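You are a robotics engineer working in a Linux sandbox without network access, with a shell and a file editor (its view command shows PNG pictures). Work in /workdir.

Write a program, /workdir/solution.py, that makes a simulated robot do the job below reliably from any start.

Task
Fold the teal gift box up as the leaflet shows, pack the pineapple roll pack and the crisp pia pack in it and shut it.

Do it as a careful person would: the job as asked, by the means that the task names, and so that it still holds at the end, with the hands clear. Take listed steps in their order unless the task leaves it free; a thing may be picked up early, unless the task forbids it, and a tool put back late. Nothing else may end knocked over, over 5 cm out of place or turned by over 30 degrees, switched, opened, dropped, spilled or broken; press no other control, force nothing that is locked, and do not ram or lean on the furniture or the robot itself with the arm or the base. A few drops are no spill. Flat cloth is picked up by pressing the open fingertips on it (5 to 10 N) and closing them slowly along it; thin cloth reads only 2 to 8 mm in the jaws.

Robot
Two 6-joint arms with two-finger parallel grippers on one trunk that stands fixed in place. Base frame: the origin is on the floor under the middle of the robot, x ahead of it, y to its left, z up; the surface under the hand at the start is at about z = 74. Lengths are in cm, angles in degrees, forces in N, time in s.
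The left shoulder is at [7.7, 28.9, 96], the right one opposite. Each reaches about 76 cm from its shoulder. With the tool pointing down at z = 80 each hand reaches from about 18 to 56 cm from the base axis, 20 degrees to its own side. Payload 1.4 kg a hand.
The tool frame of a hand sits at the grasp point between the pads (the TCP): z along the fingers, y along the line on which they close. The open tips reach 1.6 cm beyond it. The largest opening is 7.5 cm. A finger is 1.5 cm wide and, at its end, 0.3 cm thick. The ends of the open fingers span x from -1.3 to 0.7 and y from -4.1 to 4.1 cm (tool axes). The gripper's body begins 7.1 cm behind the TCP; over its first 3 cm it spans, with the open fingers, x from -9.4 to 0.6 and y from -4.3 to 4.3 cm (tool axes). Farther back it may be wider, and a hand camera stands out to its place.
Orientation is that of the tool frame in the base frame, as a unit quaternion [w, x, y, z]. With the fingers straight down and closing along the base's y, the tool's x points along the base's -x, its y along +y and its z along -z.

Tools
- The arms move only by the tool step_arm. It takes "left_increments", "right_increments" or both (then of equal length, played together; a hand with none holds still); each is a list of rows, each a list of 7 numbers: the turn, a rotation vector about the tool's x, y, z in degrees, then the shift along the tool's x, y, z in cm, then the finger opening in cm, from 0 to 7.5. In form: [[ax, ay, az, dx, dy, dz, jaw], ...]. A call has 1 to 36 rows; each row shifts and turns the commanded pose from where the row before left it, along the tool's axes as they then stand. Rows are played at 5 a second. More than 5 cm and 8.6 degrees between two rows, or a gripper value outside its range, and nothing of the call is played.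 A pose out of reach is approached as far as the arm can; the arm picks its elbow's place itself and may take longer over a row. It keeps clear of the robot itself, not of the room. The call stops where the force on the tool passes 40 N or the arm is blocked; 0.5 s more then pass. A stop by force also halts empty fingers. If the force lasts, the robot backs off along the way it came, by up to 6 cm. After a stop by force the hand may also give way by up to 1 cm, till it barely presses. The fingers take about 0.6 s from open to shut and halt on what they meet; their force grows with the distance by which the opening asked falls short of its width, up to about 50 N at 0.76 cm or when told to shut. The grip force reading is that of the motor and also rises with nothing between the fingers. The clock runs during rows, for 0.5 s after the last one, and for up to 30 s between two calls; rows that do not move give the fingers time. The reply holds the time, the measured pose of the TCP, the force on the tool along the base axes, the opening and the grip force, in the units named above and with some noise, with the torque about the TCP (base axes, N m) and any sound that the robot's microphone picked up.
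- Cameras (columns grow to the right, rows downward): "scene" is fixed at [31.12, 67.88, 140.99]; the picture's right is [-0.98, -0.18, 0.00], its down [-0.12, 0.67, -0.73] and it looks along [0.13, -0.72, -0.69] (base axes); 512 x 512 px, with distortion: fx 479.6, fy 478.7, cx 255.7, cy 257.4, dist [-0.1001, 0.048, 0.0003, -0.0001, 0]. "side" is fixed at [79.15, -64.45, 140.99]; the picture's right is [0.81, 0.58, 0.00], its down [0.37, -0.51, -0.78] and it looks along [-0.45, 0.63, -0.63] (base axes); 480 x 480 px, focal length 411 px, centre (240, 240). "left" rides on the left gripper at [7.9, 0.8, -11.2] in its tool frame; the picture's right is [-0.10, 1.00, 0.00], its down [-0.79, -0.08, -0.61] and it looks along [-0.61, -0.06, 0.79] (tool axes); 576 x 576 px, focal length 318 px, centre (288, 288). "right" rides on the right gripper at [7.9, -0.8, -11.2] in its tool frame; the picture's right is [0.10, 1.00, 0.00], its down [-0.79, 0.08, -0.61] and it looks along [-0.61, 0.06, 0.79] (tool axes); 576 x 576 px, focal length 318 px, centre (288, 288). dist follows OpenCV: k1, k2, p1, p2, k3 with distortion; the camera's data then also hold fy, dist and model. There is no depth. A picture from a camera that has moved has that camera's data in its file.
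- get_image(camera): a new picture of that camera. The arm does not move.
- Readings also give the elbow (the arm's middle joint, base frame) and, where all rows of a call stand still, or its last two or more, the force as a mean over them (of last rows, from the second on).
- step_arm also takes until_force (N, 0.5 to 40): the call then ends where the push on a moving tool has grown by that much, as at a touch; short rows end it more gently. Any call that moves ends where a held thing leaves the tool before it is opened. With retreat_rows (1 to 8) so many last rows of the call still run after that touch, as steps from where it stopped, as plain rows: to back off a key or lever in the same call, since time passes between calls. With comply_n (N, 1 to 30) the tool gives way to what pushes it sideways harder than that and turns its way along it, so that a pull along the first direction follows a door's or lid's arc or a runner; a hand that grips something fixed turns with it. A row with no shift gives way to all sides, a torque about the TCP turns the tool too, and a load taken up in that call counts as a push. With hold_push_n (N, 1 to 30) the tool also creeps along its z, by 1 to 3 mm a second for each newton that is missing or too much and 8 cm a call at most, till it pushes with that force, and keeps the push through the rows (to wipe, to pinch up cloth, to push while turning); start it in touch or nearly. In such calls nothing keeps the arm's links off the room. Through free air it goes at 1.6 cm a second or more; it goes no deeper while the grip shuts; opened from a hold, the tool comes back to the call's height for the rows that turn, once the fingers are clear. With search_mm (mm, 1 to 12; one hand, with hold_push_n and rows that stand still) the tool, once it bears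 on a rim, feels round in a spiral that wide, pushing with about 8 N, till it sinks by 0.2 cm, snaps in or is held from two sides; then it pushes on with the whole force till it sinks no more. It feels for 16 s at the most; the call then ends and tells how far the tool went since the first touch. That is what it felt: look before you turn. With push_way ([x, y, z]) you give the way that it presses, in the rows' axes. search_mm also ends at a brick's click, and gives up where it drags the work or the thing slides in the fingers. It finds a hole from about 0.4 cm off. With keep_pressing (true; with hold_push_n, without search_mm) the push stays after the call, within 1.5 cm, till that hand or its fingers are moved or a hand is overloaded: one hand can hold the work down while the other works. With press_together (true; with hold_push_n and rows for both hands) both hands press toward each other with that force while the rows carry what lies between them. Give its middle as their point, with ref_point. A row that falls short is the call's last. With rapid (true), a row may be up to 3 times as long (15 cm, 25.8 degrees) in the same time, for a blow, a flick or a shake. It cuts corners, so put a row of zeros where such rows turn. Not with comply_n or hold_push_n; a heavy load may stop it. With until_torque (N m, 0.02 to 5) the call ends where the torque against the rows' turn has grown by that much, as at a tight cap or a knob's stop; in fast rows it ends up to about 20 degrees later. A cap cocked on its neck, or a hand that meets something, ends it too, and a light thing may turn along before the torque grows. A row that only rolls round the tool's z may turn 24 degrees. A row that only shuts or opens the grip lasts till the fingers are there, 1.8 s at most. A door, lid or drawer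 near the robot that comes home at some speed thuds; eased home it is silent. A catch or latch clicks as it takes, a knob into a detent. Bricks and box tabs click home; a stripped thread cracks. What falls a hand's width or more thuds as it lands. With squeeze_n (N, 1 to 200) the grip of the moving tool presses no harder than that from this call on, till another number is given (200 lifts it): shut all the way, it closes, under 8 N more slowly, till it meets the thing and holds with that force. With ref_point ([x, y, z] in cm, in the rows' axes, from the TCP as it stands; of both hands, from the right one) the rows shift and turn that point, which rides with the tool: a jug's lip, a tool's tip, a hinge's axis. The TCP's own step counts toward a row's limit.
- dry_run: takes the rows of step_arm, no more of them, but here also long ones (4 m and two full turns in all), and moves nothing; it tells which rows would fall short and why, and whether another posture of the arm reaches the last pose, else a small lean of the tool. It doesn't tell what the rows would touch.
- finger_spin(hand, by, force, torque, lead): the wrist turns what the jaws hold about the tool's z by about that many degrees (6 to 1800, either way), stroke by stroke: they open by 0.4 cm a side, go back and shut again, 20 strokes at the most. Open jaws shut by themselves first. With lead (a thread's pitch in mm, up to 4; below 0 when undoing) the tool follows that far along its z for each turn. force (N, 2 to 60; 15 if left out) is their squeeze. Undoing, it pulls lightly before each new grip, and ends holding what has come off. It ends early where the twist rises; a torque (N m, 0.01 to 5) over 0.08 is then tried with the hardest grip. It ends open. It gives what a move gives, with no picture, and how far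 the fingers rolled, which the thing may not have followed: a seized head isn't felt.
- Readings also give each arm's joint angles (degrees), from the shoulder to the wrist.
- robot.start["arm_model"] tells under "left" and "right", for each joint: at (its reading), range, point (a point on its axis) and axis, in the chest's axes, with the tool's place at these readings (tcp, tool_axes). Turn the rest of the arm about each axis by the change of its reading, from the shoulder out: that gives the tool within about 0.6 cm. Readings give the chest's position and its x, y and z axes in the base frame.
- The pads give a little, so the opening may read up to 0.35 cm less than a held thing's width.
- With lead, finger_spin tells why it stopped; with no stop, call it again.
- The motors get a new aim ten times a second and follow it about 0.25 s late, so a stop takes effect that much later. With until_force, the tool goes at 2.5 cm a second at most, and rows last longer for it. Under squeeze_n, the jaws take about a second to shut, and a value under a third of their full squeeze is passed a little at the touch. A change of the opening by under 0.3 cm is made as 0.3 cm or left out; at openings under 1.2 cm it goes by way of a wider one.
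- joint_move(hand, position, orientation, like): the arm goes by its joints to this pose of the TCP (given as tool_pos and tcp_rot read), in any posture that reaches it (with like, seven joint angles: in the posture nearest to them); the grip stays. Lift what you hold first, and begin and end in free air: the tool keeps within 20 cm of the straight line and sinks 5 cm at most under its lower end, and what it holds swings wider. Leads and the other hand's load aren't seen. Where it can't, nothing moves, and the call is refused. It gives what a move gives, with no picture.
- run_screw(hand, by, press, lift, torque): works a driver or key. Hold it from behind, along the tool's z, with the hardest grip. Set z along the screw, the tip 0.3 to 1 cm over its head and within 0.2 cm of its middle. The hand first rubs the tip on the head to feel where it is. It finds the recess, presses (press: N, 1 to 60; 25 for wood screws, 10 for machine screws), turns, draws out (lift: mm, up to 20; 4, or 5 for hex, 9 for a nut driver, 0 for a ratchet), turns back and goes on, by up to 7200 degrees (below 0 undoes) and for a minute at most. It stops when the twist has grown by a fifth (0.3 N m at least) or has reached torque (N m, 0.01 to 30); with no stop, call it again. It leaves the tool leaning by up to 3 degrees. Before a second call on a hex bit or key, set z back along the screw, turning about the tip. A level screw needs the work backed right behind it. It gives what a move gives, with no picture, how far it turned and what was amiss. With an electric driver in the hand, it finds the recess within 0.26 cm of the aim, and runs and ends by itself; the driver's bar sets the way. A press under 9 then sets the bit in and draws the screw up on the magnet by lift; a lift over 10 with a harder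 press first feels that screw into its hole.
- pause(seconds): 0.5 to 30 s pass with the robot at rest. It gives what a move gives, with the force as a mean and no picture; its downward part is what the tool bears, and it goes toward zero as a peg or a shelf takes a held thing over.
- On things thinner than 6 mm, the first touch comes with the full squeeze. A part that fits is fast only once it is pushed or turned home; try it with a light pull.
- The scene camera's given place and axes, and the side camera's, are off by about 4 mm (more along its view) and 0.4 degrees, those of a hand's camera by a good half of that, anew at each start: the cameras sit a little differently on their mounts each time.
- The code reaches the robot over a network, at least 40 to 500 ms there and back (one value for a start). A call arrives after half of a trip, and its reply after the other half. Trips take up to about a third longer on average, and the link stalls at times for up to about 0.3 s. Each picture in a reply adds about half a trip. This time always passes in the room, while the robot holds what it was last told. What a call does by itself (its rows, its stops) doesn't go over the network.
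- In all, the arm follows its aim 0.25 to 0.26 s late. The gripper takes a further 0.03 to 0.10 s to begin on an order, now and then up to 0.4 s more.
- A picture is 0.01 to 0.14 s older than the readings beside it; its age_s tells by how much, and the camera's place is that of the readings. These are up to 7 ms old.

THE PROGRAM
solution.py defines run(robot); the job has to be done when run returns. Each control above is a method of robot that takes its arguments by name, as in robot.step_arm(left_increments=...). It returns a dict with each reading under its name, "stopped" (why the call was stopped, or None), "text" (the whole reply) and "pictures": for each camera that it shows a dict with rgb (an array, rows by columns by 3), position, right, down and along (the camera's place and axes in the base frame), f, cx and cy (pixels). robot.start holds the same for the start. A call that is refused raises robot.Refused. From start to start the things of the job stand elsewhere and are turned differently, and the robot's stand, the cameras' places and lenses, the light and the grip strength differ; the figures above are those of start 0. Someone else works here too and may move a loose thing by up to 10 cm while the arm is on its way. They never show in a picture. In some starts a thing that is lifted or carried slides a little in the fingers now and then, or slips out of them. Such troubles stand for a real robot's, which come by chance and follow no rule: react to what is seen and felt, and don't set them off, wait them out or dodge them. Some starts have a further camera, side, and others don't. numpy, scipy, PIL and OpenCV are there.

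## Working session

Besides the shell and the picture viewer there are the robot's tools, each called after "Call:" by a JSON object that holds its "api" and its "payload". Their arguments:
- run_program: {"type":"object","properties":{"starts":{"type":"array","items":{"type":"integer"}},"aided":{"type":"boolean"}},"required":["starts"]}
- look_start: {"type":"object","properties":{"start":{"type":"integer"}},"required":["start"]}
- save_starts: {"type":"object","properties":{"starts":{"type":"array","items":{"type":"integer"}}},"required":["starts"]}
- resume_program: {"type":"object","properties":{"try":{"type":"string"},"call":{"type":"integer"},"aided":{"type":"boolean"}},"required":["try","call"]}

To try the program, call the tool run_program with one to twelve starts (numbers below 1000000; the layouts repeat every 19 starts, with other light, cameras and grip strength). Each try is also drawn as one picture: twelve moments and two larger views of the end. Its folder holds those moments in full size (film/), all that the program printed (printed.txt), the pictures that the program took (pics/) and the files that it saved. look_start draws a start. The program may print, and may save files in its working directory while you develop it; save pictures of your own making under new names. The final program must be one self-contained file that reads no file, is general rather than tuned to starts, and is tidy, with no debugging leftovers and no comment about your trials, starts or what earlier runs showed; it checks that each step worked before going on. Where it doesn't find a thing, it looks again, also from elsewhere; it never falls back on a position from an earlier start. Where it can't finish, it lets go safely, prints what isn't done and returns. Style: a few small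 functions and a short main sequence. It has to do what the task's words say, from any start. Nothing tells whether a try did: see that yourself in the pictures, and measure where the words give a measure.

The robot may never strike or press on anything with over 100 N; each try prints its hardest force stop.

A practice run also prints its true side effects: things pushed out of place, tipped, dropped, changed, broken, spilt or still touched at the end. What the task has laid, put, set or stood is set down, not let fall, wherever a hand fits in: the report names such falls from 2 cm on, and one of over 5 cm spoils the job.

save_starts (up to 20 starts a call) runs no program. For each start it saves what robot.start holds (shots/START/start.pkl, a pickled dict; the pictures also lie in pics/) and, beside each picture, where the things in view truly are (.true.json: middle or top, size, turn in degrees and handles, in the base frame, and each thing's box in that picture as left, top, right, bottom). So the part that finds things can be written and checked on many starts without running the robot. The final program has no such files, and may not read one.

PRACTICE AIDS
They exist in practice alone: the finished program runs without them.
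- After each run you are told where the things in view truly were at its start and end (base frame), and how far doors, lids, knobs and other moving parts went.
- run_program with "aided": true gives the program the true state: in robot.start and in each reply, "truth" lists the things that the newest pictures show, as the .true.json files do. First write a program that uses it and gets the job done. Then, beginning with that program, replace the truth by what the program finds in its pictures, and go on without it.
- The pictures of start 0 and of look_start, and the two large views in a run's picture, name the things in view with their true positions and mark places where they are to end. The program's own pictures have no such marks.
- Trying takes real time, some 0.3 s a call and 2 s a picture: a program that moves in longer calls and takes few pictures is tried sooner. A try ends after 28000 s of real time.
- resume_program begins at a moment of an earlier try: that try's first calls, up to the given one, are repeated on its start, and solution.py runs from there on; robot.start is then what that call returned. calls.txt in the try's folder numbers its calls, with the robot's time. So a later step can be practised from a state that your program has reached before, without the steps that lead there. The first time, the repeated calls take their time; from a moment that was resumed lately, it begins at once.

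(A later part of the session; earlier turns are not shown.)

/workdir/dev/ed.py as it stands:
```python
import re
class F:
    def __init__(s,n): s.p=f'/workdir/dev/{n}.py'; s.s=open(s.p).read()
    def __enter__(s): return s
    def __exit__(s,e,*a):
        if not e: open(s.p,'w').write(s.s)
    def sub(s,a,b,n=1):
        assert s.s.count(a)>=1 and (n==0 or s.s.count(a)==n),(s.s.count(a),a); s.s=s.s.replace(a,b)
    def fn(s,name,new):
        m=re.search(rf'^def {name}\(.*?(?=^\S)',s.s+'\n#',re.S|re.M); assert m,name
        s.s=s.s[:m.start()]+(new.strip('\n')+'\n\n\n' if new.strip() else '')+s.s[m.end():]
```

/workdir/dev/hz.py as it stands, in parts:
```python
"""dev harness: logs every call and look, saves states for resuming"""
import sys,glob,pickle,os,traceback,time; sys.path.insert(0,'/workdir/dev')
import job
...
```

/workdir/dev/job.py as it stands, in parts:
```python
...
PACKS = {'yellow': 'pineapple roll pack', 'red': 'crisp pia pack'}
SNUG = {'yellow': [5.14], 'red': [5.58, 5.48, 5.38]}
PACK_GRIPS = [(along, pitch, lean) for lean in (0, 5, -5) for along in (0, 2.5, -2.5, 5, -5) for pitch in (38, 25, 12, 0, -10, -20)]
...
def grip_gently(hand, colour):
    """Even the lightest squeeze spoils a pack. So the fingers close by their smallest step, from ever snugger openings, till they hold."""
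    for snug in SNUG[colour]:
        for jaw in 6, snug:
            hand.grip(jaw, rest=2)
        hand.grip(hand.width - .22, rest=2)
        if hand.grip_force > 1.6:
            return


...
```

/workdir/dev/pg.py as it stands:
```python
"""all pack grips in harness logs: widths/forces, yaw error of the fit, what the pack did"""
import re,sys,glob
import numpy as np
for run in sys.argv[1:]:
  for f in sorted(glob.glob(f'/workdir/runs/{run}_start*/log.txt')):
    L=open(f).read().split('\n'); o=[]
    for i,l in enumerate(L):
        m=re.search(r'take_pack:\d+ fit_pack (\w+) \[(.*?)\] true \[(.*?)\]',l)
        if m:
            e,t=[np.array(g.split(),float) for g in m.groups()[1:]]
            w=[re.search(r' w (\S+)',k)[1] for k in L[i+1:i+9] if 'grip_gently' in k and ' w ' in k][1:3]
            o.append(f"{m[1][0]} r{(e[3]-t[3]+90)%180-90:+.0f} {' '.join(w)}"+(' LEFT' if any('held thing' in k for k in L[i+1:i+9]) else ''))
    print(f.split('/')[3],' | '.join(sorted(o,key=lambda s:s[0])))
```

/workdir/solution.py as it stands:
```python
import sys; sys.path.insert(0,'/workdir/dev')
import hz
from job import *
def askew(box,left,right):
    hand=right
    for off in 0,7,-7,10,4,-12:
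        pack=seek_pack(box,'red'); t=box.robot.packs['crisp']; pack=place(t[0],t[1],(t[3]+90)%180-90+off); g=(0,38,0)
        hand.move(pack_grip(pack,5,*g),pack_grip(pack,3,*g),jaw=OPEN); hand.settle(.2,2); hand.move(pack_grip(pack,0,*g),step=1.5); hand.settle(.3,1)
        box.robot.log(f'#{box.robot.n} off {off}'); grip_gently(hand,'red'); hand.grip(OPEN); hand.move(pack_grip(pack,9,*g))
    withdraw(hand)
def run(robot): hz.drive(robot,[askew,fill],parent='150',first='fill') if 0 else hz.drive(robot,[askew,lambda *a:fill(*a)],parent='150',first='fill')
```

```bash
cd /workdir; sed -n 520,750p dev/job.py
```

```text
    pack = seek_pack(box, colour)
    hand = box.hands['left' if pack[1, 3] > box['y'] else 'right']
    grasp = take_pack(box, hand, colour, pack, [(0, 38, 0), (0, 34, 0)])
    if not box.holds(hand.goal):
        hand.move(moved(hand.goal, z=1.5), at(-2, 20, 1.5), step=2.5, rest=2)
        box.photograph([hand.side])
        seen_grasp()
        hand.move(at(-2, 18, 3), at(-2, 16, 8.5), at(-2, 4, 8.5), step=2.5, rest=0)
    hand.move(at(-.6, 0, 7.6), step=2.5)
    hand.settle(.2, 2)
    box.look()
    grasp = blend(grasp, seen_grasp(), .6)
    hand.move(at(.1, 0, 7.2), at(.1, 0, level + 1.3), step=1)
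    hand.move(at(.8, 0, level + .3), at(.8, 0, level - .1), step=.4, push=[EX, EX - EZ])
    hand.settle(.4, 1)
    hand.grip(6.4)
    hand.move(at(.4, 0, 7), at(-3, 0, 11), at(-3, 16, 13))
    withdraw(hand)
    box.look()


def fill(box, left, right):
    def packed():
        pack = fit_pack(box.views, colour, moved(box.pose, z=level), least=.3)
        return pack is not None and gap(pack, moved(box.pose, z=level))[0] < 2.6

    carry(box, left, 40.4)
    box.filled = True
    for colour, level in zip(PACKS, (CARD, CARD + 1.8)):
        insist(box, f'put the {PACKS[colour]} in', packed, lambda box, *hands: put_pack(box, colour, level), left, right)


def on_tuck(box, grip, lid, tuck):
    """The pose of a grip on the tuck flap. The hand follows the flap's turn only as far as the wrist allows."""
    def at(lid, tuck):
        return box.pose @ panel_pose('tuck', {'back': 89.6, 'lid': lid, 'tuck': tuck}) @ grip

    return hand_at(apply(at(lid, tuck), TIP), at(0, min(lid + tuck, 105))[:3, :3])


def hold_tuck(box, hand, x, y, slant, jaw):
    """Pinch the top of the lid and press the box to the table with it."""
    def at(aside, slant):
        return on_tuck(box, pinch(hand, x, y + aside, slant), box['lid'], box['tuck'])

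    hand.move(moved(at(13, 50), x=-4), at(6, min(slant, 70)), jaw=jaw, squeeze=200, rest=3)
    hand.settle(.4, 1)
    hand.move(at(0, slant), step=1.5)
    hand.settle(.3, 1)
    clamp(hand, 'tuck flap', 50)
    hand.move(moved(hand.goal, z=-.1), push=-4 * EZ, rest=3)
    box.look()


def sweep_wing(box, hand, helper):
    """Push a wing in and hold it far over, so that it stays in."""
    def at(x, y, heading, lean):
        return box.pose @ sided(hand, (x, y, 11.8), heading, 57, lean)

    hold_tuck(box, helper, 25.4, 4.3, 50, jaw=5)
    way = [at(*stop) for stop in WING_WAY]
    forces = [crease(10.7, angle) / 4 * turn(EZ, hand.sign * angle) @ -EX for angle in (0, 10, 35, 60, 90, 120, 138, 155)]
    hand.move(at(3, 17, -90, 0), at(8.6, 15.5, -90, 0), way[0], jaw=0, squeeze=200)
    hand.settle(.3, 1)
    hand.move(*way[:5], push=forces[:5], step=1)
    hand.settle(.3, 1)
    hand.move(*way[5:], push=forces[5:], step=1)
    hand.settle(.2, 2)
    box.robot.pause(seconds=15)
    hand.move(*way[6:3:-1], at(-.5, 8, -70, 5), at(-1, 15, -80, 0), step=1)
    withdraw(hand)
    let_slip(box, helper)
    box.look({hand.side + ' wing': 92})
    box.measure(hand.side + ' wing')


def fold_wings(box, left, right):
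    for hand, helper in (right, left), (left, right):
        insist(box, f'fold the {hand.side} wing in', lambda: box[hand.side + ' wing'] > 83, sweep_wing, hand, helper, tries=3)


def bend_tuck(box, hand, lid):
    """Hold the lid at an angle by its tuck flap, and turn the flap until it points below level."""
    way, grip = np.linspace((box['lid'], box['tuck']), (lid, 105 - lid), 11), (26.2, 4.8, 77)
    hold_tuck(box, hand, *grip, jaw=3.4)
    hand.move(*[moved(on_tuck(box, pinch(hand, *grip), *stop), z=-.1) for stop in way[1:]], push=-2.5 * EZ, step=2, rest=3)
    hand.settle(.3, 1)
    box.robot.pause(seconds=5)


def lid_point(panel, x, lid, tuck=0, off=.1):
    return apply(panel_pose(panel, {'back': 89.6, 'lid': lid, 'tuck': tuck}), (x, 2, -off))


def tucked(box):
    return box['lid'] > 63 and box['tuck'] > 74


def front_way(box, hand):
    """Poses from beside the box to astride its front wall."""
    return [box.pose @ sided(hand, point, -90, 53, 28) for point in ((-6, 15, 11), (-7.1, 6.8, 7.8), (-5.5, 2, 4.5))]


def hold_front(box, hand):
    """Take the front wall loosely between the fingertips."""
    *approach, hold = front_way(box, hand)
    hand.move(*approach, jaw=3.6, squeeze=200)
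    hand.settle(.3, 1)
    hand.move(hold, step=1)
    hand.settle(.3, 1)
    hand.grip(1.7)
    box.look()


def back_up(box, hand):
    """Set the fingertips against the back of the box."""
    def way(heading):
        return [box.pose @ sided(hand, point, heading, 48, -16) for point in ((6, 17, 9), (8.2, 11, 7), (8.2, 1.2, 3.3), (6.3, 1.2, 3.3))]

    *approach, touch = way(easiest(hand, (-87, -81, -75), way))
    hand.move(*approach, jaw=0, squeeze=200)
    hand.move(touch, step=.5)
    hand.settle(.5, 1)
    box.look()


def steady(box, hand):
    """Keep the box from sliding: a steep lid may take it either way, a lower one pushes it away."""
    if box['lid'] < 29 and hand.jaw == OPEN:
        hold_front(box, hand)
    elif box['lid'] >= 29 and hand.jaw:
        if hand.jaw < OPEN:
            hand.move(*front_way(box, hand)[1::-1], jaw=2.4, step=1.5, rest=0)
        back_up(box, hand)


def astride(box, lid, tuck, jaw=4.4, off=.1):
    """The pose with one fingertip on the tuck flap and the other behind the lid."""
    point = lid_point('tuck', np.interp(tuck, (90, 112), (27.2, 26.9)), lid, tuck, off)
    return box.pose @ hand_at(point, attitude(-90, 52, np.interp(lid, (12, 69), (-8, 29))), -jaw / 2)


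def catch_tuck(box, hand, helper):
    """Set a fingertip on the tuck flap. If that still points upward, the helper bends it for the finger. Gives both angles."""
    box.measure('tuck', most=96)
    lid, tuck = box['lid'], box['tuck']
    upward = lid + tuck < 88
    if upward:
        lid, tuck = 1 + lid / 3, 103 - lid / 3
        bend_tuck(box, helper, lid)
    hand.move(moved(astride(box, lid, tuck, 5.8, 2), -3, 13, 2), astride(box, lid, tuck, 5.8, 1.2), jaw=5.8, squeeze=200, step=2)
    hand.settle(.25, 2)
    if upward:
        hand.move(astride(box, lid, tuck, 5.8, -.1), step=.4, push=(.8, 0, -3), rest=3)
        helper.move(moved(helper.goal, z=.5), jaw=1.6, rest=3)
        helper.move(helper.goal @ frame(origin=-5 * EZ), step=.7)
        withdraw(helper)
    else:
        hand.move(astride(box, lid, tuck, 5.8), astride(box, lid + 8, tuck + 5, 5.8), step=.4, push=-EZ, rest=3)
        lid, tuck = lid + 8, tuck + 5
    box.look({'lid': lid, 'tuck': tuck}, loose=1.5)
    return box['lid'], lid + tuck - box['lid']


def guide_tuck(box, hand, helper):
    """Lower the lid between two fingertips: one on the lid, and one that holds the tuck flap in behind the front wall."""
    lid, tuck = catch_tuck(box, hand, helper)
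    stages = [(lid + 10, 117)] + [stage for stage in ((35, 117), (54, 117), (69, 114)) if stage[0] > lid + 10]
    for number, stage in enumerate(stages):
        steady(box, helper)
        way, jaws = np.linspace((lid, tuck), stage, 4)[1:], [hand.jaw, min(hand.jaw, 5), 4.4]
        lid, tuck = stage
        hand.move(*[astride(box, *stop, jaw) for stop, jaw in zip(way, jaws)], jaw=jaws,
                  push=[-3 * turn(EY, -.7 * angle) @ EZ for angle in way[:, 0]], step=.4, rest=3)
        hand.settle(.35, 2)
        if number == 0:
            box.robot.pause(seconds=15)
        box.look({'lid': lid, 'tuck': tuck})
        sprung = box.best_cover(tuck=range(40, 76, 5))[0] > box.best_cover(tuck=range(95, 131, 5))[0] + 1
        if sprung or box['tuck'] < 80 or abs(box['lid'] - lid) > 22:
            raise Trouble('the lid or its tuck flap has not followed the fingers')


def shut_lid(box, hand, helper):
    """Lead the tuck flap in and press the lid home."""
    def at(lid, lean=-10, jaw=6., off=.1):
        return box.pose @ hand_at(lid_point('lid', 19.3, lid, off=off), attitude(-90, 52, lean), jaw / 2)

    box.look()
    box.look(box.best_cover(lid=range(0, 97, 6), tuck=range(0, 109, 12))[1])
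    if tucked(box):
        hand.move(*[at(min(box['lid'], 90), -20, off=off) for off in (6, 1)], jaw=6, squeeze=200)
    else:
        guide_tuck(box, hand, helper)
        hand.move(at(73, 20, 4.4), at(78, 7, 5.2), jaw=[4.4, 5.2], push=-3 * EZ, step=.3, swing=3, rest=3)
        box.look({'lid': 77, 'tuck': 95})
    if tucked(box):
        hand.move(at(np.clip(box['lid'], 84, 90), -5), at(91), jaw=6, push=[-5 * EZ, -8 * EZ], step=.4, swing=3)
        hand.settle(.2, 1)
        box.robot.pause(seconds=20)
    hand.move(moved(hand.goal, z=2), moved(hand.goal, z=7), step=1)
    helper.move(moved(helper.goal, x=2), moved(helper.goal, 2, 14 * helper.sign, 5))
    withdraw(hand, helper)
    box.look({'lid': 88, 'tuck': 90} if tucked(box) else {'lid': 50, 'tuck': 62})


def close_box(box, left, right):
    insist(box, 'shut the lid', lambda: box['lid'] > 86, shut_lid, left, right, tries=3)


STEPS = [(survey, 'find the blank'), (park_packs, 'lay the packs aside'), (set_up, 'slide the blank into place'),
         (lift_flaps, 'lift the flaps'), (raise_walls, 'stand the front and back walls up'), (fold_ears, 'fold the ears in'),
         (fold_sides, 'roll the sides over'), (fill, 'put the packs in'), (fold_wings, 'fold the wings in'), (close_box, 'shut the box')]


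def run(robot):
    left = Hand(robot, 'left')
    hands = left, left.other
    box = Box(robot, hands)
    for number, (step, _) in enumerate(STEPS):
        try:
            step(box, *hands)
        except (Trouble, robot.Refused) as trouble:
            for hand in hands:
                back_off(hand)
            print(f'Stopped: {trouble}. Not done:', ', '.join(task for _, task in STEPS[number:]))
            return
    print('The box is folded, packed and shut.')
```

```bash
cd /workdir; cat dev/core.py; dev/py dev/pg.py 150 | tail -50
```

```text
import re
from contextlib import suppress

import cv2
import numpy as np
from scipy.optimize import lsq_linear
from scipy.spatial.transform import Rotation

TABLE = 74.0
JOINTS = [0, 1, 3, 4, 5, 6]
STICTION = np.array([.42, .95, .88, .9, .7, .75])
SAG = np.array([0, -.15, -.17, 0, 0, 0])
STIFFNESS = np.array([75, 75, 75, 11, 10, 10.])
DOWN = np.diag([-1., 1, -1])
TIP = np.array([.6, 0, 1.3])
BULK = np.array([(7.9, 0, -11.2, 19.4), (0, 0, 0, 20.8)]  # points of the hand, each with the least x that clears the trunk
                + [(x, y, z, least) for x, z, least in ((0, 1, 17), (0, -7, 18.9), (-9.4, -8, 18.9)) for y in (-4.2, 4.2)])
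OPEN = 7.5
EX, EY, EZ = np.eye(3)


class Trouble(Exception):
    """A step cannot be carried on."""


def turn(axis, degrees):
    return cv2.Rodrigues(np.radians(degrees) * np.asarray(axis, float))[0]


def turn_vector(rotation):
    return np.degrees(Rotation.from_matrix(rotation).as_rotvec())


def frame(rotation=np.eye(3), origin=(0, 0, 0)):
    pose = np.eye(4)
    pose[:3, :3], pose[:3, 3] = rotation, origin
    return pose


def moved(pose, x=0., y=0., z=0.):
    return frame(origin=(x, y, z)) @ pose


def apply(pose, points):
    return np.asarray(points, float) @ pose[:3, :3].T + pose[:3, 3]


def gap(a, b):
    """Distance and angle between two poses."""
    cosine = (np.trace(a[:3, :3].T @ b[:3, :3]) - 1) / 2
    return np.linalg.norm(a[:3, 3] - b[:3, 3]), np.degrees(np.arccos(np.clip(cosine, -1, 1)))


def blend(a, b, share):
    twist = turn_vector(a[:3, :3].T @ b[:3, :3])
    return frame(a[:3, :3] @ turn(twist, share), a[:3, 3] + share * (b[:3, 3] - a[:3, 3]))


def attitude(heading, pitch=25, lean=0):
    """Fingers down, tilted to point along the heading by pitch and to its left by lean."""
    return turn(EZ, heading) @ turn(EX, lean) @ turn(EY, -pitch) @ DOWN


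def hand_at(point, rotation, aside=0.):
    """The tool pose that puts the fingertip, or a point aside of it, at a point."""
    return frame(rotation, np.asarray(point, float) - rotation @ (TIP + aside * EY))


class Arm:
    """Kinematics of one arm, its calibration and what it was last told."""

    def __init__(self, start, side):
        chest, model = np.array(start['chest position']), start['arm_model'][side]
        self.side, self.sign = side, 1 if side == 'left' else -1
        self.zero = np.array(model['at'])[JOINTS]
        self.low, self.high = (np.array(model['range'])[JOINTS] + [3, -3]).T
        self.low[2] = 22
        self.pivots = np.array(model['point'])[JOINTS] + chest
        axes = np.array(model['axis'])[JOINTS]
        self.axes = axes / np.linalg.norm(axes, axis=1)[:, None]
        self.home = frame(Rotation.from_matrix(np.array(model['tool_axes']).T).as_matrix(), model['tcp'] + chest)
        self.error, self.levelled = np.zeros(9), 0.
        self.jaw = OPEN
        self.read(start)
        self.sent = self.reading
        self.rebase()

    def chain(self, joints):
        link, axes, pivots = np.eye(4), [], []
        for axis, pivot, angle in zip(self.axes, self.pivots, joints - self.zero):
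            axes.append(link[:3, :3] @ axis)
            pivots.append(apply(link, pivot))
            rotation = turn(axis, angle)
            link = link @ frame(rotation, pivot - rotation @ pivot)
        return link @ self.home, np.array(axes), np.array(pivots)

    def invert(self, pose, joints, offset=0):
        limits = np.array([self.low, self.high]) + offset
        joints = np.clip(joints, *limits)
        for stride in 30 * .8 ** np.arange(25):
            now, axes, pivots = self.chain(joints)
            miss = np.r_[pose[:3, 3] - now[:3, 3], 7 * np.radians(turn_vector(pose[:3, :3] @ now[:3, :3].T))]
            if np.linalg.norm(miss) < .005:
                break
            slope = np.r_[np.cross(axes, now[:3, 3] - pivots).T, 7 * axes.T]
            joints = joints + lsq_linear(np.radians(slope), miss, np.clip(limits - joints, -stride, stride), 'bvls').x
        return joints, np.linalg.norm(miss)

    def droop(self, joints):
        """How far the hand's weight bends the wrist beyond its reading."""
        pose, axes, pivots = self.chain(joints)
        return .09 * np.cross(apply(pose, (-2, 0, -14)) - pivots[3], -EZ) @ axes[3] * np.eye(6)[3]

    def true_pose(self, joints=None, error=None):
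        joints = self.joints if joints is None else joints
        error = self.error if error is None else error
        return frame(origin=error[6:]) @ self.chain(joints + error[:6] + self.droop(joints))[0]

    def solve(self, pose, near):
        """The joint readings at which the tool truly has this pose, and by how much they miss it."""
        offset = self.error[:6] + self.droop(near)
        joints, miss = self.invert(frame(origin=-self.error[6:]) @ pose, near + offset, offset)
        return joints - self.error[:6] - self.droop(joints - offset), miss

    def leeway(self, pose):
        """The degrees left to the nearest joint's stop at a pose; below zero where it is out of reach or too near the trunk."""
        joints, miss = self.solve(pose, self.solve(pose, self.zero)[0])
        return min(*joints - self.low, *self.high - joints, 4 * self.room(joints)) - 8 * miss

    def room(self, joints):
        """How far hand, camera and wrist stay clear of the trunk."""
        pose, _, pivots = self.chain(joints)
        x, y, z = apply(pose, BULK[:, :3]).T
        return min(*x - BULK[:, 3] + np.maximum(np.abs(y) - 46, 0) + 4.8 * (z > 88.5), pivots[3, 0] - 19.9)

    def read(self, reply):
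        w, x, y, z = reply[self.side + '_tcp_rot']
        self.reading = frame(Rotation.from_quat([x, y, z, w]).as_matrix(), reply[self.side + '_tool_pos'])
        self.joints = self.invert(self.reading, np.array(reply[self.side + '_joint angles'])[JOINTS])[0]
        self.width, self.grip_force = reply[self.side + '_width'], reply[self.side + '_gripper_force']

    def rebase(self):
        """Carry on from where the arm stands."""
        self.aim, self.goal = self.joints, self.true_pose()
        self.drag, self.trim, self.push = np.zeros(6), np.zeros(6), np.zeros(3)

    def order(self):
        """The pose to command so that the soft joints come to their aim against friction and load."""
        pose, axes, pivots = self.chain(self.aim)
        torque = np.cross(axes, (apply(pose, TIP) - pivots) / 100) @ self.push
        joints = self.aim + self.drag + self.trim + SAG + np.degrees(torque / STIFFNESS)
        return moved(self.chain(joints)[0], x=max(-self.room(joints), 0))

    def orders(self, count=1):
        return count * [(self.order(), float(self.jaw))]

    def rows(self, pose, jaw):
        """Rows from the last commanded pose to this one."""
        start, self.sent = self.sent, pose
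        distance, angle = gap(start, pose)
        count = int(max(distance / 4.8, angle / 8.3)) + 1
        twist, shift = turn_vector(start[:3, :3].T @ pose[:3, :3]) / count, (pose[:3, 3] - start[:3, 3]) / count
        return [[*twist.tolist(), *(shift @ start[:3, :3] @ turn(twist, i)).tolist(), jaw] for i in range(count)]

    def links(self):
        """Points along the arm from the shoulder to the wrist."""
        pivots = self.chain(self.joints)[2]
        return np.vstack([np.linspace(pivots[i], pivots[i + 1], 7) for i in (1, 2)])

    def tip(self, aside=0.):
        return apply(self.true_pose(), TIP + aside * EY)

    def lag(self):
        return np.linalg.norm(self.tip() - apply(self.true_pose(self.aim), TIP))

    def level(self, height):
        """Correct the calibration by a touch: the fingertip stands at this height."""
        total = np.clip(self.levelled + height - self.tip()[2], -.35, .35)
        self.error[8] += total - self.levelled
        self.levelled = total
        self.goal = self.true_pose(self.aim)


class Hand(Arm):
    """An arm that moves."""

    def __init__(self, robot, side, other=None):
        super().__init__(robot.start, side)
        self.robot, self.clicks, self.astray = robot, 0, False
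        self.other = other or Hand(robot, 'right' if side == 'left' else 'left', self)

    def plan(self, *poses, jaw=None, push=(0, 0, 0), step=3., swing=7., rest=1):
        """Orders through the poses, with an opening and a force to exert: one for all poses or one for each."""
        pushes = np.broadcast_to(np.asarray(push, float), (len(poses), 3))
        jaws = np.broadcast_to(self.jaw if jaw is None else jaw, len(poses))
        way, aim, goal, force, opening = [], self.aim, self.goal, self.push, jaws[0]
        for pose, wanted, width in zip(poses, pushes, jaws):
            distance, angle = gap(goal, pose)
            travel = np.abs(self.solve(pose, aim)[0] - aim).max()
            count = int(max(distance / step, angle / swing, travel / step / 3.5, np.linalg.norm(wanted - force) / (4 if wanted.any() else 9))) + 1
            for share in np.arange(1, count + 1) / count:
                aim, miss = self.solve(blend(goal, pose, share), aim)
                if miss > 6:
                    raise Trouble(f'the {self.side} hand cannot reach {np.round(pose[:3, 3])}')
                way.append((aim, force + share * (wanted - force), opening + share * (width - opening)))
            goal, force, opening = pose, wanted, width
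        self.goal, orders = goal, []
        for aim, self.push, self.jaw in way:
            self.drag = np.clip(self.drag + 10 * (aim - self.aim), -STICTION, STICTION)
            self.aim, self.trim = aim, self.trim * .7
            orders += self.orders()
        return orders + self.orders(rest)

    def move(self, *poses, squeeze=None, **how):
        play({self: self.plan(*poses, **how)}, **({'squeeze_n': squeeze} if squeeze else {}))

    def settle(self, within=.15, tries=3, limit=2.):
        """Correct what friction and load have left of the way to the goal."""
        for _ in range(tries):
            if self.lag() < within:
                break
            if self.lag() > 5:
                raise Trouble(f'the {self.side} hand is caught')
            miss = self.aim - self.joints
            off = np.abs(miss) > [.08, .1, .1, .2, .2, .3]
            onward = miss * self.drag > .5 * np.abs(miss) * STICTION
            self.trim = np.clip(self.trim + off * miss * np.where(onward, 1, .4), -limit * 20 / STIFFNESS ** .6, limit * 20 / STIFFNESS ** .6)
            self.drag = np.where(off, np.sign(miss) * STICTION, self.drag)
            play({self: self.orders(2)})

    def grip(self, jaw, squeeze=200, rest=4):
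        self.jaw = jaw
        play({self: self.orders(rest)}, squeeze_n=squeeze)

    def realign(self):
        """A row that falls short shifts the pose from which the rows count. This sets it again, in free air."""
        self.sent = self.order()
        x, y, z, w = Rotation.from_matrix(self.sent[:3, :3]).as_quat()
        with suppress(self.robot.Refused):
            self.read(self.robot.joint_move(hand=self.side, position=self.sent[:3, 3].tolist(), orientation=[w, x, y, z],
                                            like=np.insert(self.aim, 2, 0).tolist()))
            self.astray = False


def play(plans, **options):
    """Play the orders of one hand or of both together."""
    robot, done, length = next(iter(plans)).robot, 0, max(map(len, plans.values()))
    while done < length:
        rows, owners, before = {hand: [] for hand in plans}, [], {hand: hand.sent for hand in plans}
        while done < length and len(owners) < 33:
            new = {hand: hand.rows(*orders[min(done, len(orders) - 1)]) for hand, orders in plans.items()}
            count = max(map(len, new.values()))
            for hand in plans:
                rows[hand] += new[hand] + (count - len(new[hand])) * [[0.] * 6 + new[hand][-1][6:]]
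            done += 1
            owners += count * [done]
        try:
            reply = robot.step_arm(**{hand.side + '_increments': rows[hand] for hand in plans}, **options)
        except robot.Refused as refusal:
            for hand in plans:
                hand.sent = before[hand]
            raise Trouble(str(refusal))
        lost = re.search(r'row (\d+).*held thing left', reply['stopped'] or '')
        short = re.search(r'short by ([\d.]+) cm and ([\d.]+) degrees', reply['text'])
        for hand in plans:
            hand.read(reply)
            hand.astray |= bool(short)
            if reply['stopped']:
                hand.sent = hand.reading
        hand.clicks = hand.other.clicks = hand.clicks + reply['text'].count('click')
        if reply['stopped'] and hand.other not in plans:
            hand.other.read(reply)
            hand.other.sent = hand.other.reading
            play({hand.other: hand.other.orders()})
        if lost:
            done = owners[int(lost[1]) - 1]
        elif reply['stopped'] or short and (float(short[1]) > .3 or float(short[2]) > 8):
            raise Trouble(reply['stopped'] or f'the arm fell {short[0]}')
150_start124 r r-0 5.40/0.0 5.15/2.6 | r r+0 5.40/0.0 5.15/2.7 | y r-0 5.11/0.1 4.75/1.5 | y r-0 5.18/0.0 4.93/0.3
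150_start125 r r-0 5.39/0.1 5.14/2.2 | r r+1 5.39/0.2 5.14/3.2 | y r+1 5.11/0.3 4.83/1.5 LEFT | y r+0 5.11/0.3 4.83/1.7
150_start126 r r+1 5.40/0.0 5.14/2.8 | r r+0 5.35/0.0 5.10/3.0 | y r+1 5.10/0.3 4.83/1.1 | y r+5  | y r-0 5.12/1.1 4.85/0.8
150_start127 r r-0 5.41/0.1 5.15/3.0 | r r+0 5.41/0.1 5.13/2.6 | y r-1 5.11/1.6 4.83/1.5 | y r-0 5.13/0.9 4.85/1.5
150_start128 r r+0 5.40/0.0 5.13/1.9 | r r+5 5.40/0.0 5.19/6.2 | y r-0 5.16/2.9 4.89/2.5 LEFT | y r+0 5.10/0.2 4.74/1.5
150_start129 r r-0 5.40/0.1 5.15/2.5 | r r-1 5.40/0.1 5.15/2.4 | y r+0  | y r+1 5.11/0.3 4.82/1.2 | y r+0 5.09/0.3 4.73/1.7
150_start130 r r-0 5.41/0.1 5.15/2.6 | r r+1 5.41/0.0 5.13/2.6 | y r-0 5.12/0.9 4.74/1.8 | y r+0 5.15/0.0 4.78/1.8
150_start131 r r-27 5.40/0.1 5.14/2.2 | r r-0 5.40/0.1 5.14/2.2 | r r-0 5.40/0.1 5.14/1.6 | y r-1 5.12/0.4 4.83/1.2 | y r-4 5.16/0.1 4.88/1.4
150_start132 r r-1 5.40/0.0 5.14/3.3 | r r+0 5.40/0.0 5.14/2.5 | y r-2 5.14/0.2 4.85/1.7 | y r+0  | y r-1 5.11/0.4 4.74/1.1
150_start133 r r+0 5.40/0.1 5.13/1.9 | r r+0 5.40/0.0 5.13/2.0 | y r-0 5.17/2.8 4.90/2.5 | y r-1 5.21/0.1 4.94/1.4
150_start134 r r-1 5.41/0.0 5.15/2.4 | r r+7 5.41/0.6 5.14/0.0 LEFT | r r-0 5.41/0.1 5.10/0.0 | r r+0 5.41/0.0 5.10/0.1 | r r-1 5.41/0.1 5.10/0.0 | y r+0 5.10/0.5 4.74/2.3 | y r+0 5.17/1.0 4.80/1.2
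150_start135 r r-1 5.41/0.0 5.15/2.4 | r r-1 5.41/0.0 5.12/1.7 | y r+1 5.12/0.9 4.82/1.3 | y r+1 5.12/0.2 4.82/1.1
```

```bash
cd /workdir; cp dev/job.py dev/job_151.py; dev/py - <<'EOF'
import sys; sys.path.insert(0,'/workdir/dev')
from ed import *
with F('job') as f:
    f.sub("'red': [5.58, 5.48, 5.38]}", "'red': [5.68, 5.58, 5.48, 5.38, 5.28, 5.18, 5.08]}")
    f.sub("for jaw in 6, snug:", "for jaw in max(snug + .4, 6), snug:")
EOF
grep -n "SNUG\|snug" dev/job.py; dev/harness "[fill], parent='150', first='fill'"; cat dev/hz.py | head -80
```

```text
4:SNUG = {'yellow': [5.14], 'red': [5.68, 5.58, 5.48, 5.38, 5.28, 5.18, 5.08]}
139:    """Even the lightest squeeze spoils a pack. So the fingers close by their smallest step, from ever snugger openings, till they hold."""
140:    for snug in SNUG[colour]:
141:        for jaw in max(snug + .4, 6), snug:
import sys; sys.path.insert(0,'/workdir/dev')
import hz
from job import *
def run(robot): hz.drive(robot,[fill], parent='150', first='fill')
"""dev harness: logs every call and look, saves states for resuming"""
import sys,glob,pickle,os,traceback,time; sys.path.insert(0,'/workdir/dev')
import job
from job import *
np.set_printoptions(precision=2,suppress=True,linewidth=220)
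SHORT={'front':'F','back':'B','left front ear':'LFe','right front ear':'RFe','left back ear':'LBe','right back ear':'RBe','left outer':'LO','left top':'LT','left inner':'LI','right outer':'RO','right top':'RT','right inner':'RI','lid':'lid','left wing':'LW','right wing':'RW','tuck':'tk'}
def short(n):
    n=n[14:].replace('wall top','top').replace(' wall','').replace('lid wing','wing').replace(' flap',''); return SHORT.get(n)
def caller():
    S=[f for f in traceback.extract_stack() if f.filename.endswith(('job.py','solution.py')) and f.name not in('run','insist','<lambda>','<dictcomp>','<genexpr>')]
    return '>'.join(f.name for f in S[-2:])+(f':{S[-1].lineno}' if S else '')
class Spy:
    def __init__(s,robot): s._r=robot; s.start=robot.start; s.Refused=robot.Refused; s.n=0; s.box=None; s.ang={}; s.shown={}; s.tb=None; s.packs={}; s.out=open('log.txt','a'); s.clock=0; s.take(robot.start)
    def take(s,r):
        for t in r.get('truth') or []:
            n=t['name']
            if n=='teal gift box': s.tb=np.array([*t['centre'][:2],(t['yaw']+270)%360-180,t['tilt']]); s.fresh=True
            elif 'pack' in n: s.packs[n[:5]]=np.array([*t['centre'],t['yaw'],t['tilt']])
            elif short(n): s.ang[short(n)]=t['now']
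    def log(s,*a): print(*a,file=s.out,flush=True)
    def __getattr__(s,n):
        f=getattr(s._r,n)
        def g(**k):
            s.n+=1
            try: r=f(**k)
            except s.Refused as e: s.log(f'! #{s.n} REFUSED {caller()} {str(e)[:300]}'); s.n-=1; raise
            s.take(r); s.clock=r.get('clock',s.clock)
            if n=='step_arm':
                o=[]
                for side,H in s.box.hands.items():
                    H.read(r)
                    if side+'_increments' in k: pickle.dump((s.n,side,caller(),H.aim,H.joints,H.drag,H.trim,H.push,np.array(k[side+'_increments'])),open('kin.pkl','ab'))
                    if side+'_increments' in k: o.append(f"{side[0].upper()} at {apply(np.linalg.inv(s.box.pose),H.tip()).round(1)} err {(H.tip()-apply(H.goal,TIP)).round(1)} w {H.width:.2f}/{r[side+'_gripper_force']:.1f} F {np.round(r[side+'_contact_force'])} gap {gap(H.sent,H.reading)[0]:.1f}")
                s.log(f'  {s.n} {s.clock} {caller()}',*o,*[l for l in r['text'].split('\n') if l.startswith('heard')])
                if r['stopped'] or 'short' in r['text']: s.log(f'! #{s.n} {caller()}',r['stopped'],[l[:300] for l in r['text'].split('\n') if 'short' in l])
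                if DEEP and any(d in caller() for d in DEEP): s.peek()
            return r
        return g
    def peek(s):
        s.ang={}; s.get_image(camera='side' if 'side' in s.box.cameras else 'scene'); s.log('      true',s.tb,' '.join(f'{k}={s.ang[k]:.0f}' for k in SHORT.values() if k in s.ang and abs(s.ang[k]-s.shown.get(k,0))>1)); s.shown.update({k:v for k,v in s.ang.items() if abs(v-s.shown.get(k,0))>1})
DEEP=()
def dump(box):
    keep=box.robot,box.views; box.views=[]
    for o in (box,*box.hands.values()): o.robot=None
    b=pickle.dumps(box); box.views=keep[1]
    for o in (box,*box.hands.values()): o.robot=keep[0]
    return b
_look=Box.look
def look(box,*a,**k):
    s=box.robot; s.ang={}; s.fresh=False; pickle.dump((dump(box),a,{n:(list(v) if n=='cameras' else v) for n,v in k.items()}),open(f'pre{s.n+1}.pkl','wb')); n=s.n+1; _look(box,*a,**k)
    ev=np.hstack([v.covered(box.rims(box.state)) for v in box.views]); F=box.folds; o=[]
    for name,sh in SHORT.items():
        t=s.ang.get(sh)
        if name in box.fixed and abs((t or F[name])-F[name])<4: continue
        if abs(F[name])>3.5 or abs(t or 0)>3.5: o.append(f"{sh}={F[name]:.0f}"+('?' if box.spread(name)>5 else '')+('' if t is None else f'/{t:.0f}' if abs(t-F[name])>2.5 else '.'))
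    s.log(f"#{n} {caller()} {box.state[:3].round(1)} d{(box.state[:3]-s.tb[:3]).round(1) if s.fresh else ''}"+(f' tilt {s.tb[3]}' if s.fresh and s.tb[3]>1 else '')+f" q{ev.sum()/(abs(ev).sum()+1e-9):.2f}",*o)
Box.look=look
def wrap(name):
    f=getattr(job,name)
    def g(views,colour,*a,**k):
        p=f(views,colour,*a,**k); s=SPY[0]
        s.log(f'#{s.n} {caller()} {name} {colour}',None if p is None else np.r_[p[:3,3],np.degrees(np.arctan2(p[1,0],p[0,0]))].round(1),'true',s.packs.get('pinea' if colour=='yellow' else 'crisp')); return p
    setattr(job,name,g)
wrap('find_pack'); wrap('fit_pack'); SPY=[None]
def drive(robot,steps=None,parent=None,first=None,deep=(),at=None):
    """parent: run number; resumes at the step named first"""
    global DEEP; DEEP=deep
    s=SPY[0]=Spy(robot); steps=steps or [f for f,_ in job.STEPS]; start=os.getcwd().split('_')[-1]
    if parent:
        d=f'/workdir/runs/{parent}_{start}/'
        s.n,b=(at-1,pickle.load(open(d+f'pre{at}.pkl','rb'))[0]) if at else pickle.load(open(d+f'at_{first}.pkl','rb')); box=pickle.loads(b)
        for o in (box,*box.hands.values()): o.robot=s
        L,R=box.hands.values(); L.other,R.other=R,L
        for H in L,R: H.__dict__.setdefault('levelled',0.); H.clicks=0; H.astray=False
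        box.__dict__.setdefault('fixed',set()); box.__dict__.setdefault('filled',False)
        names=[f.__name__ for f in steps]; steps=steps[names.index(first) if first in names else 0:]
    else: L=Hand(s,'left'); box=Box(s,[L,L.other])
    s.box=box
    for f in steps:
        pickle.dump((s.n,dump(box)),open(f'at_{f.__name__}.pkl','wb')); s.log(f'== {f.__name__} after call {s.n} t={s.clock}')
```

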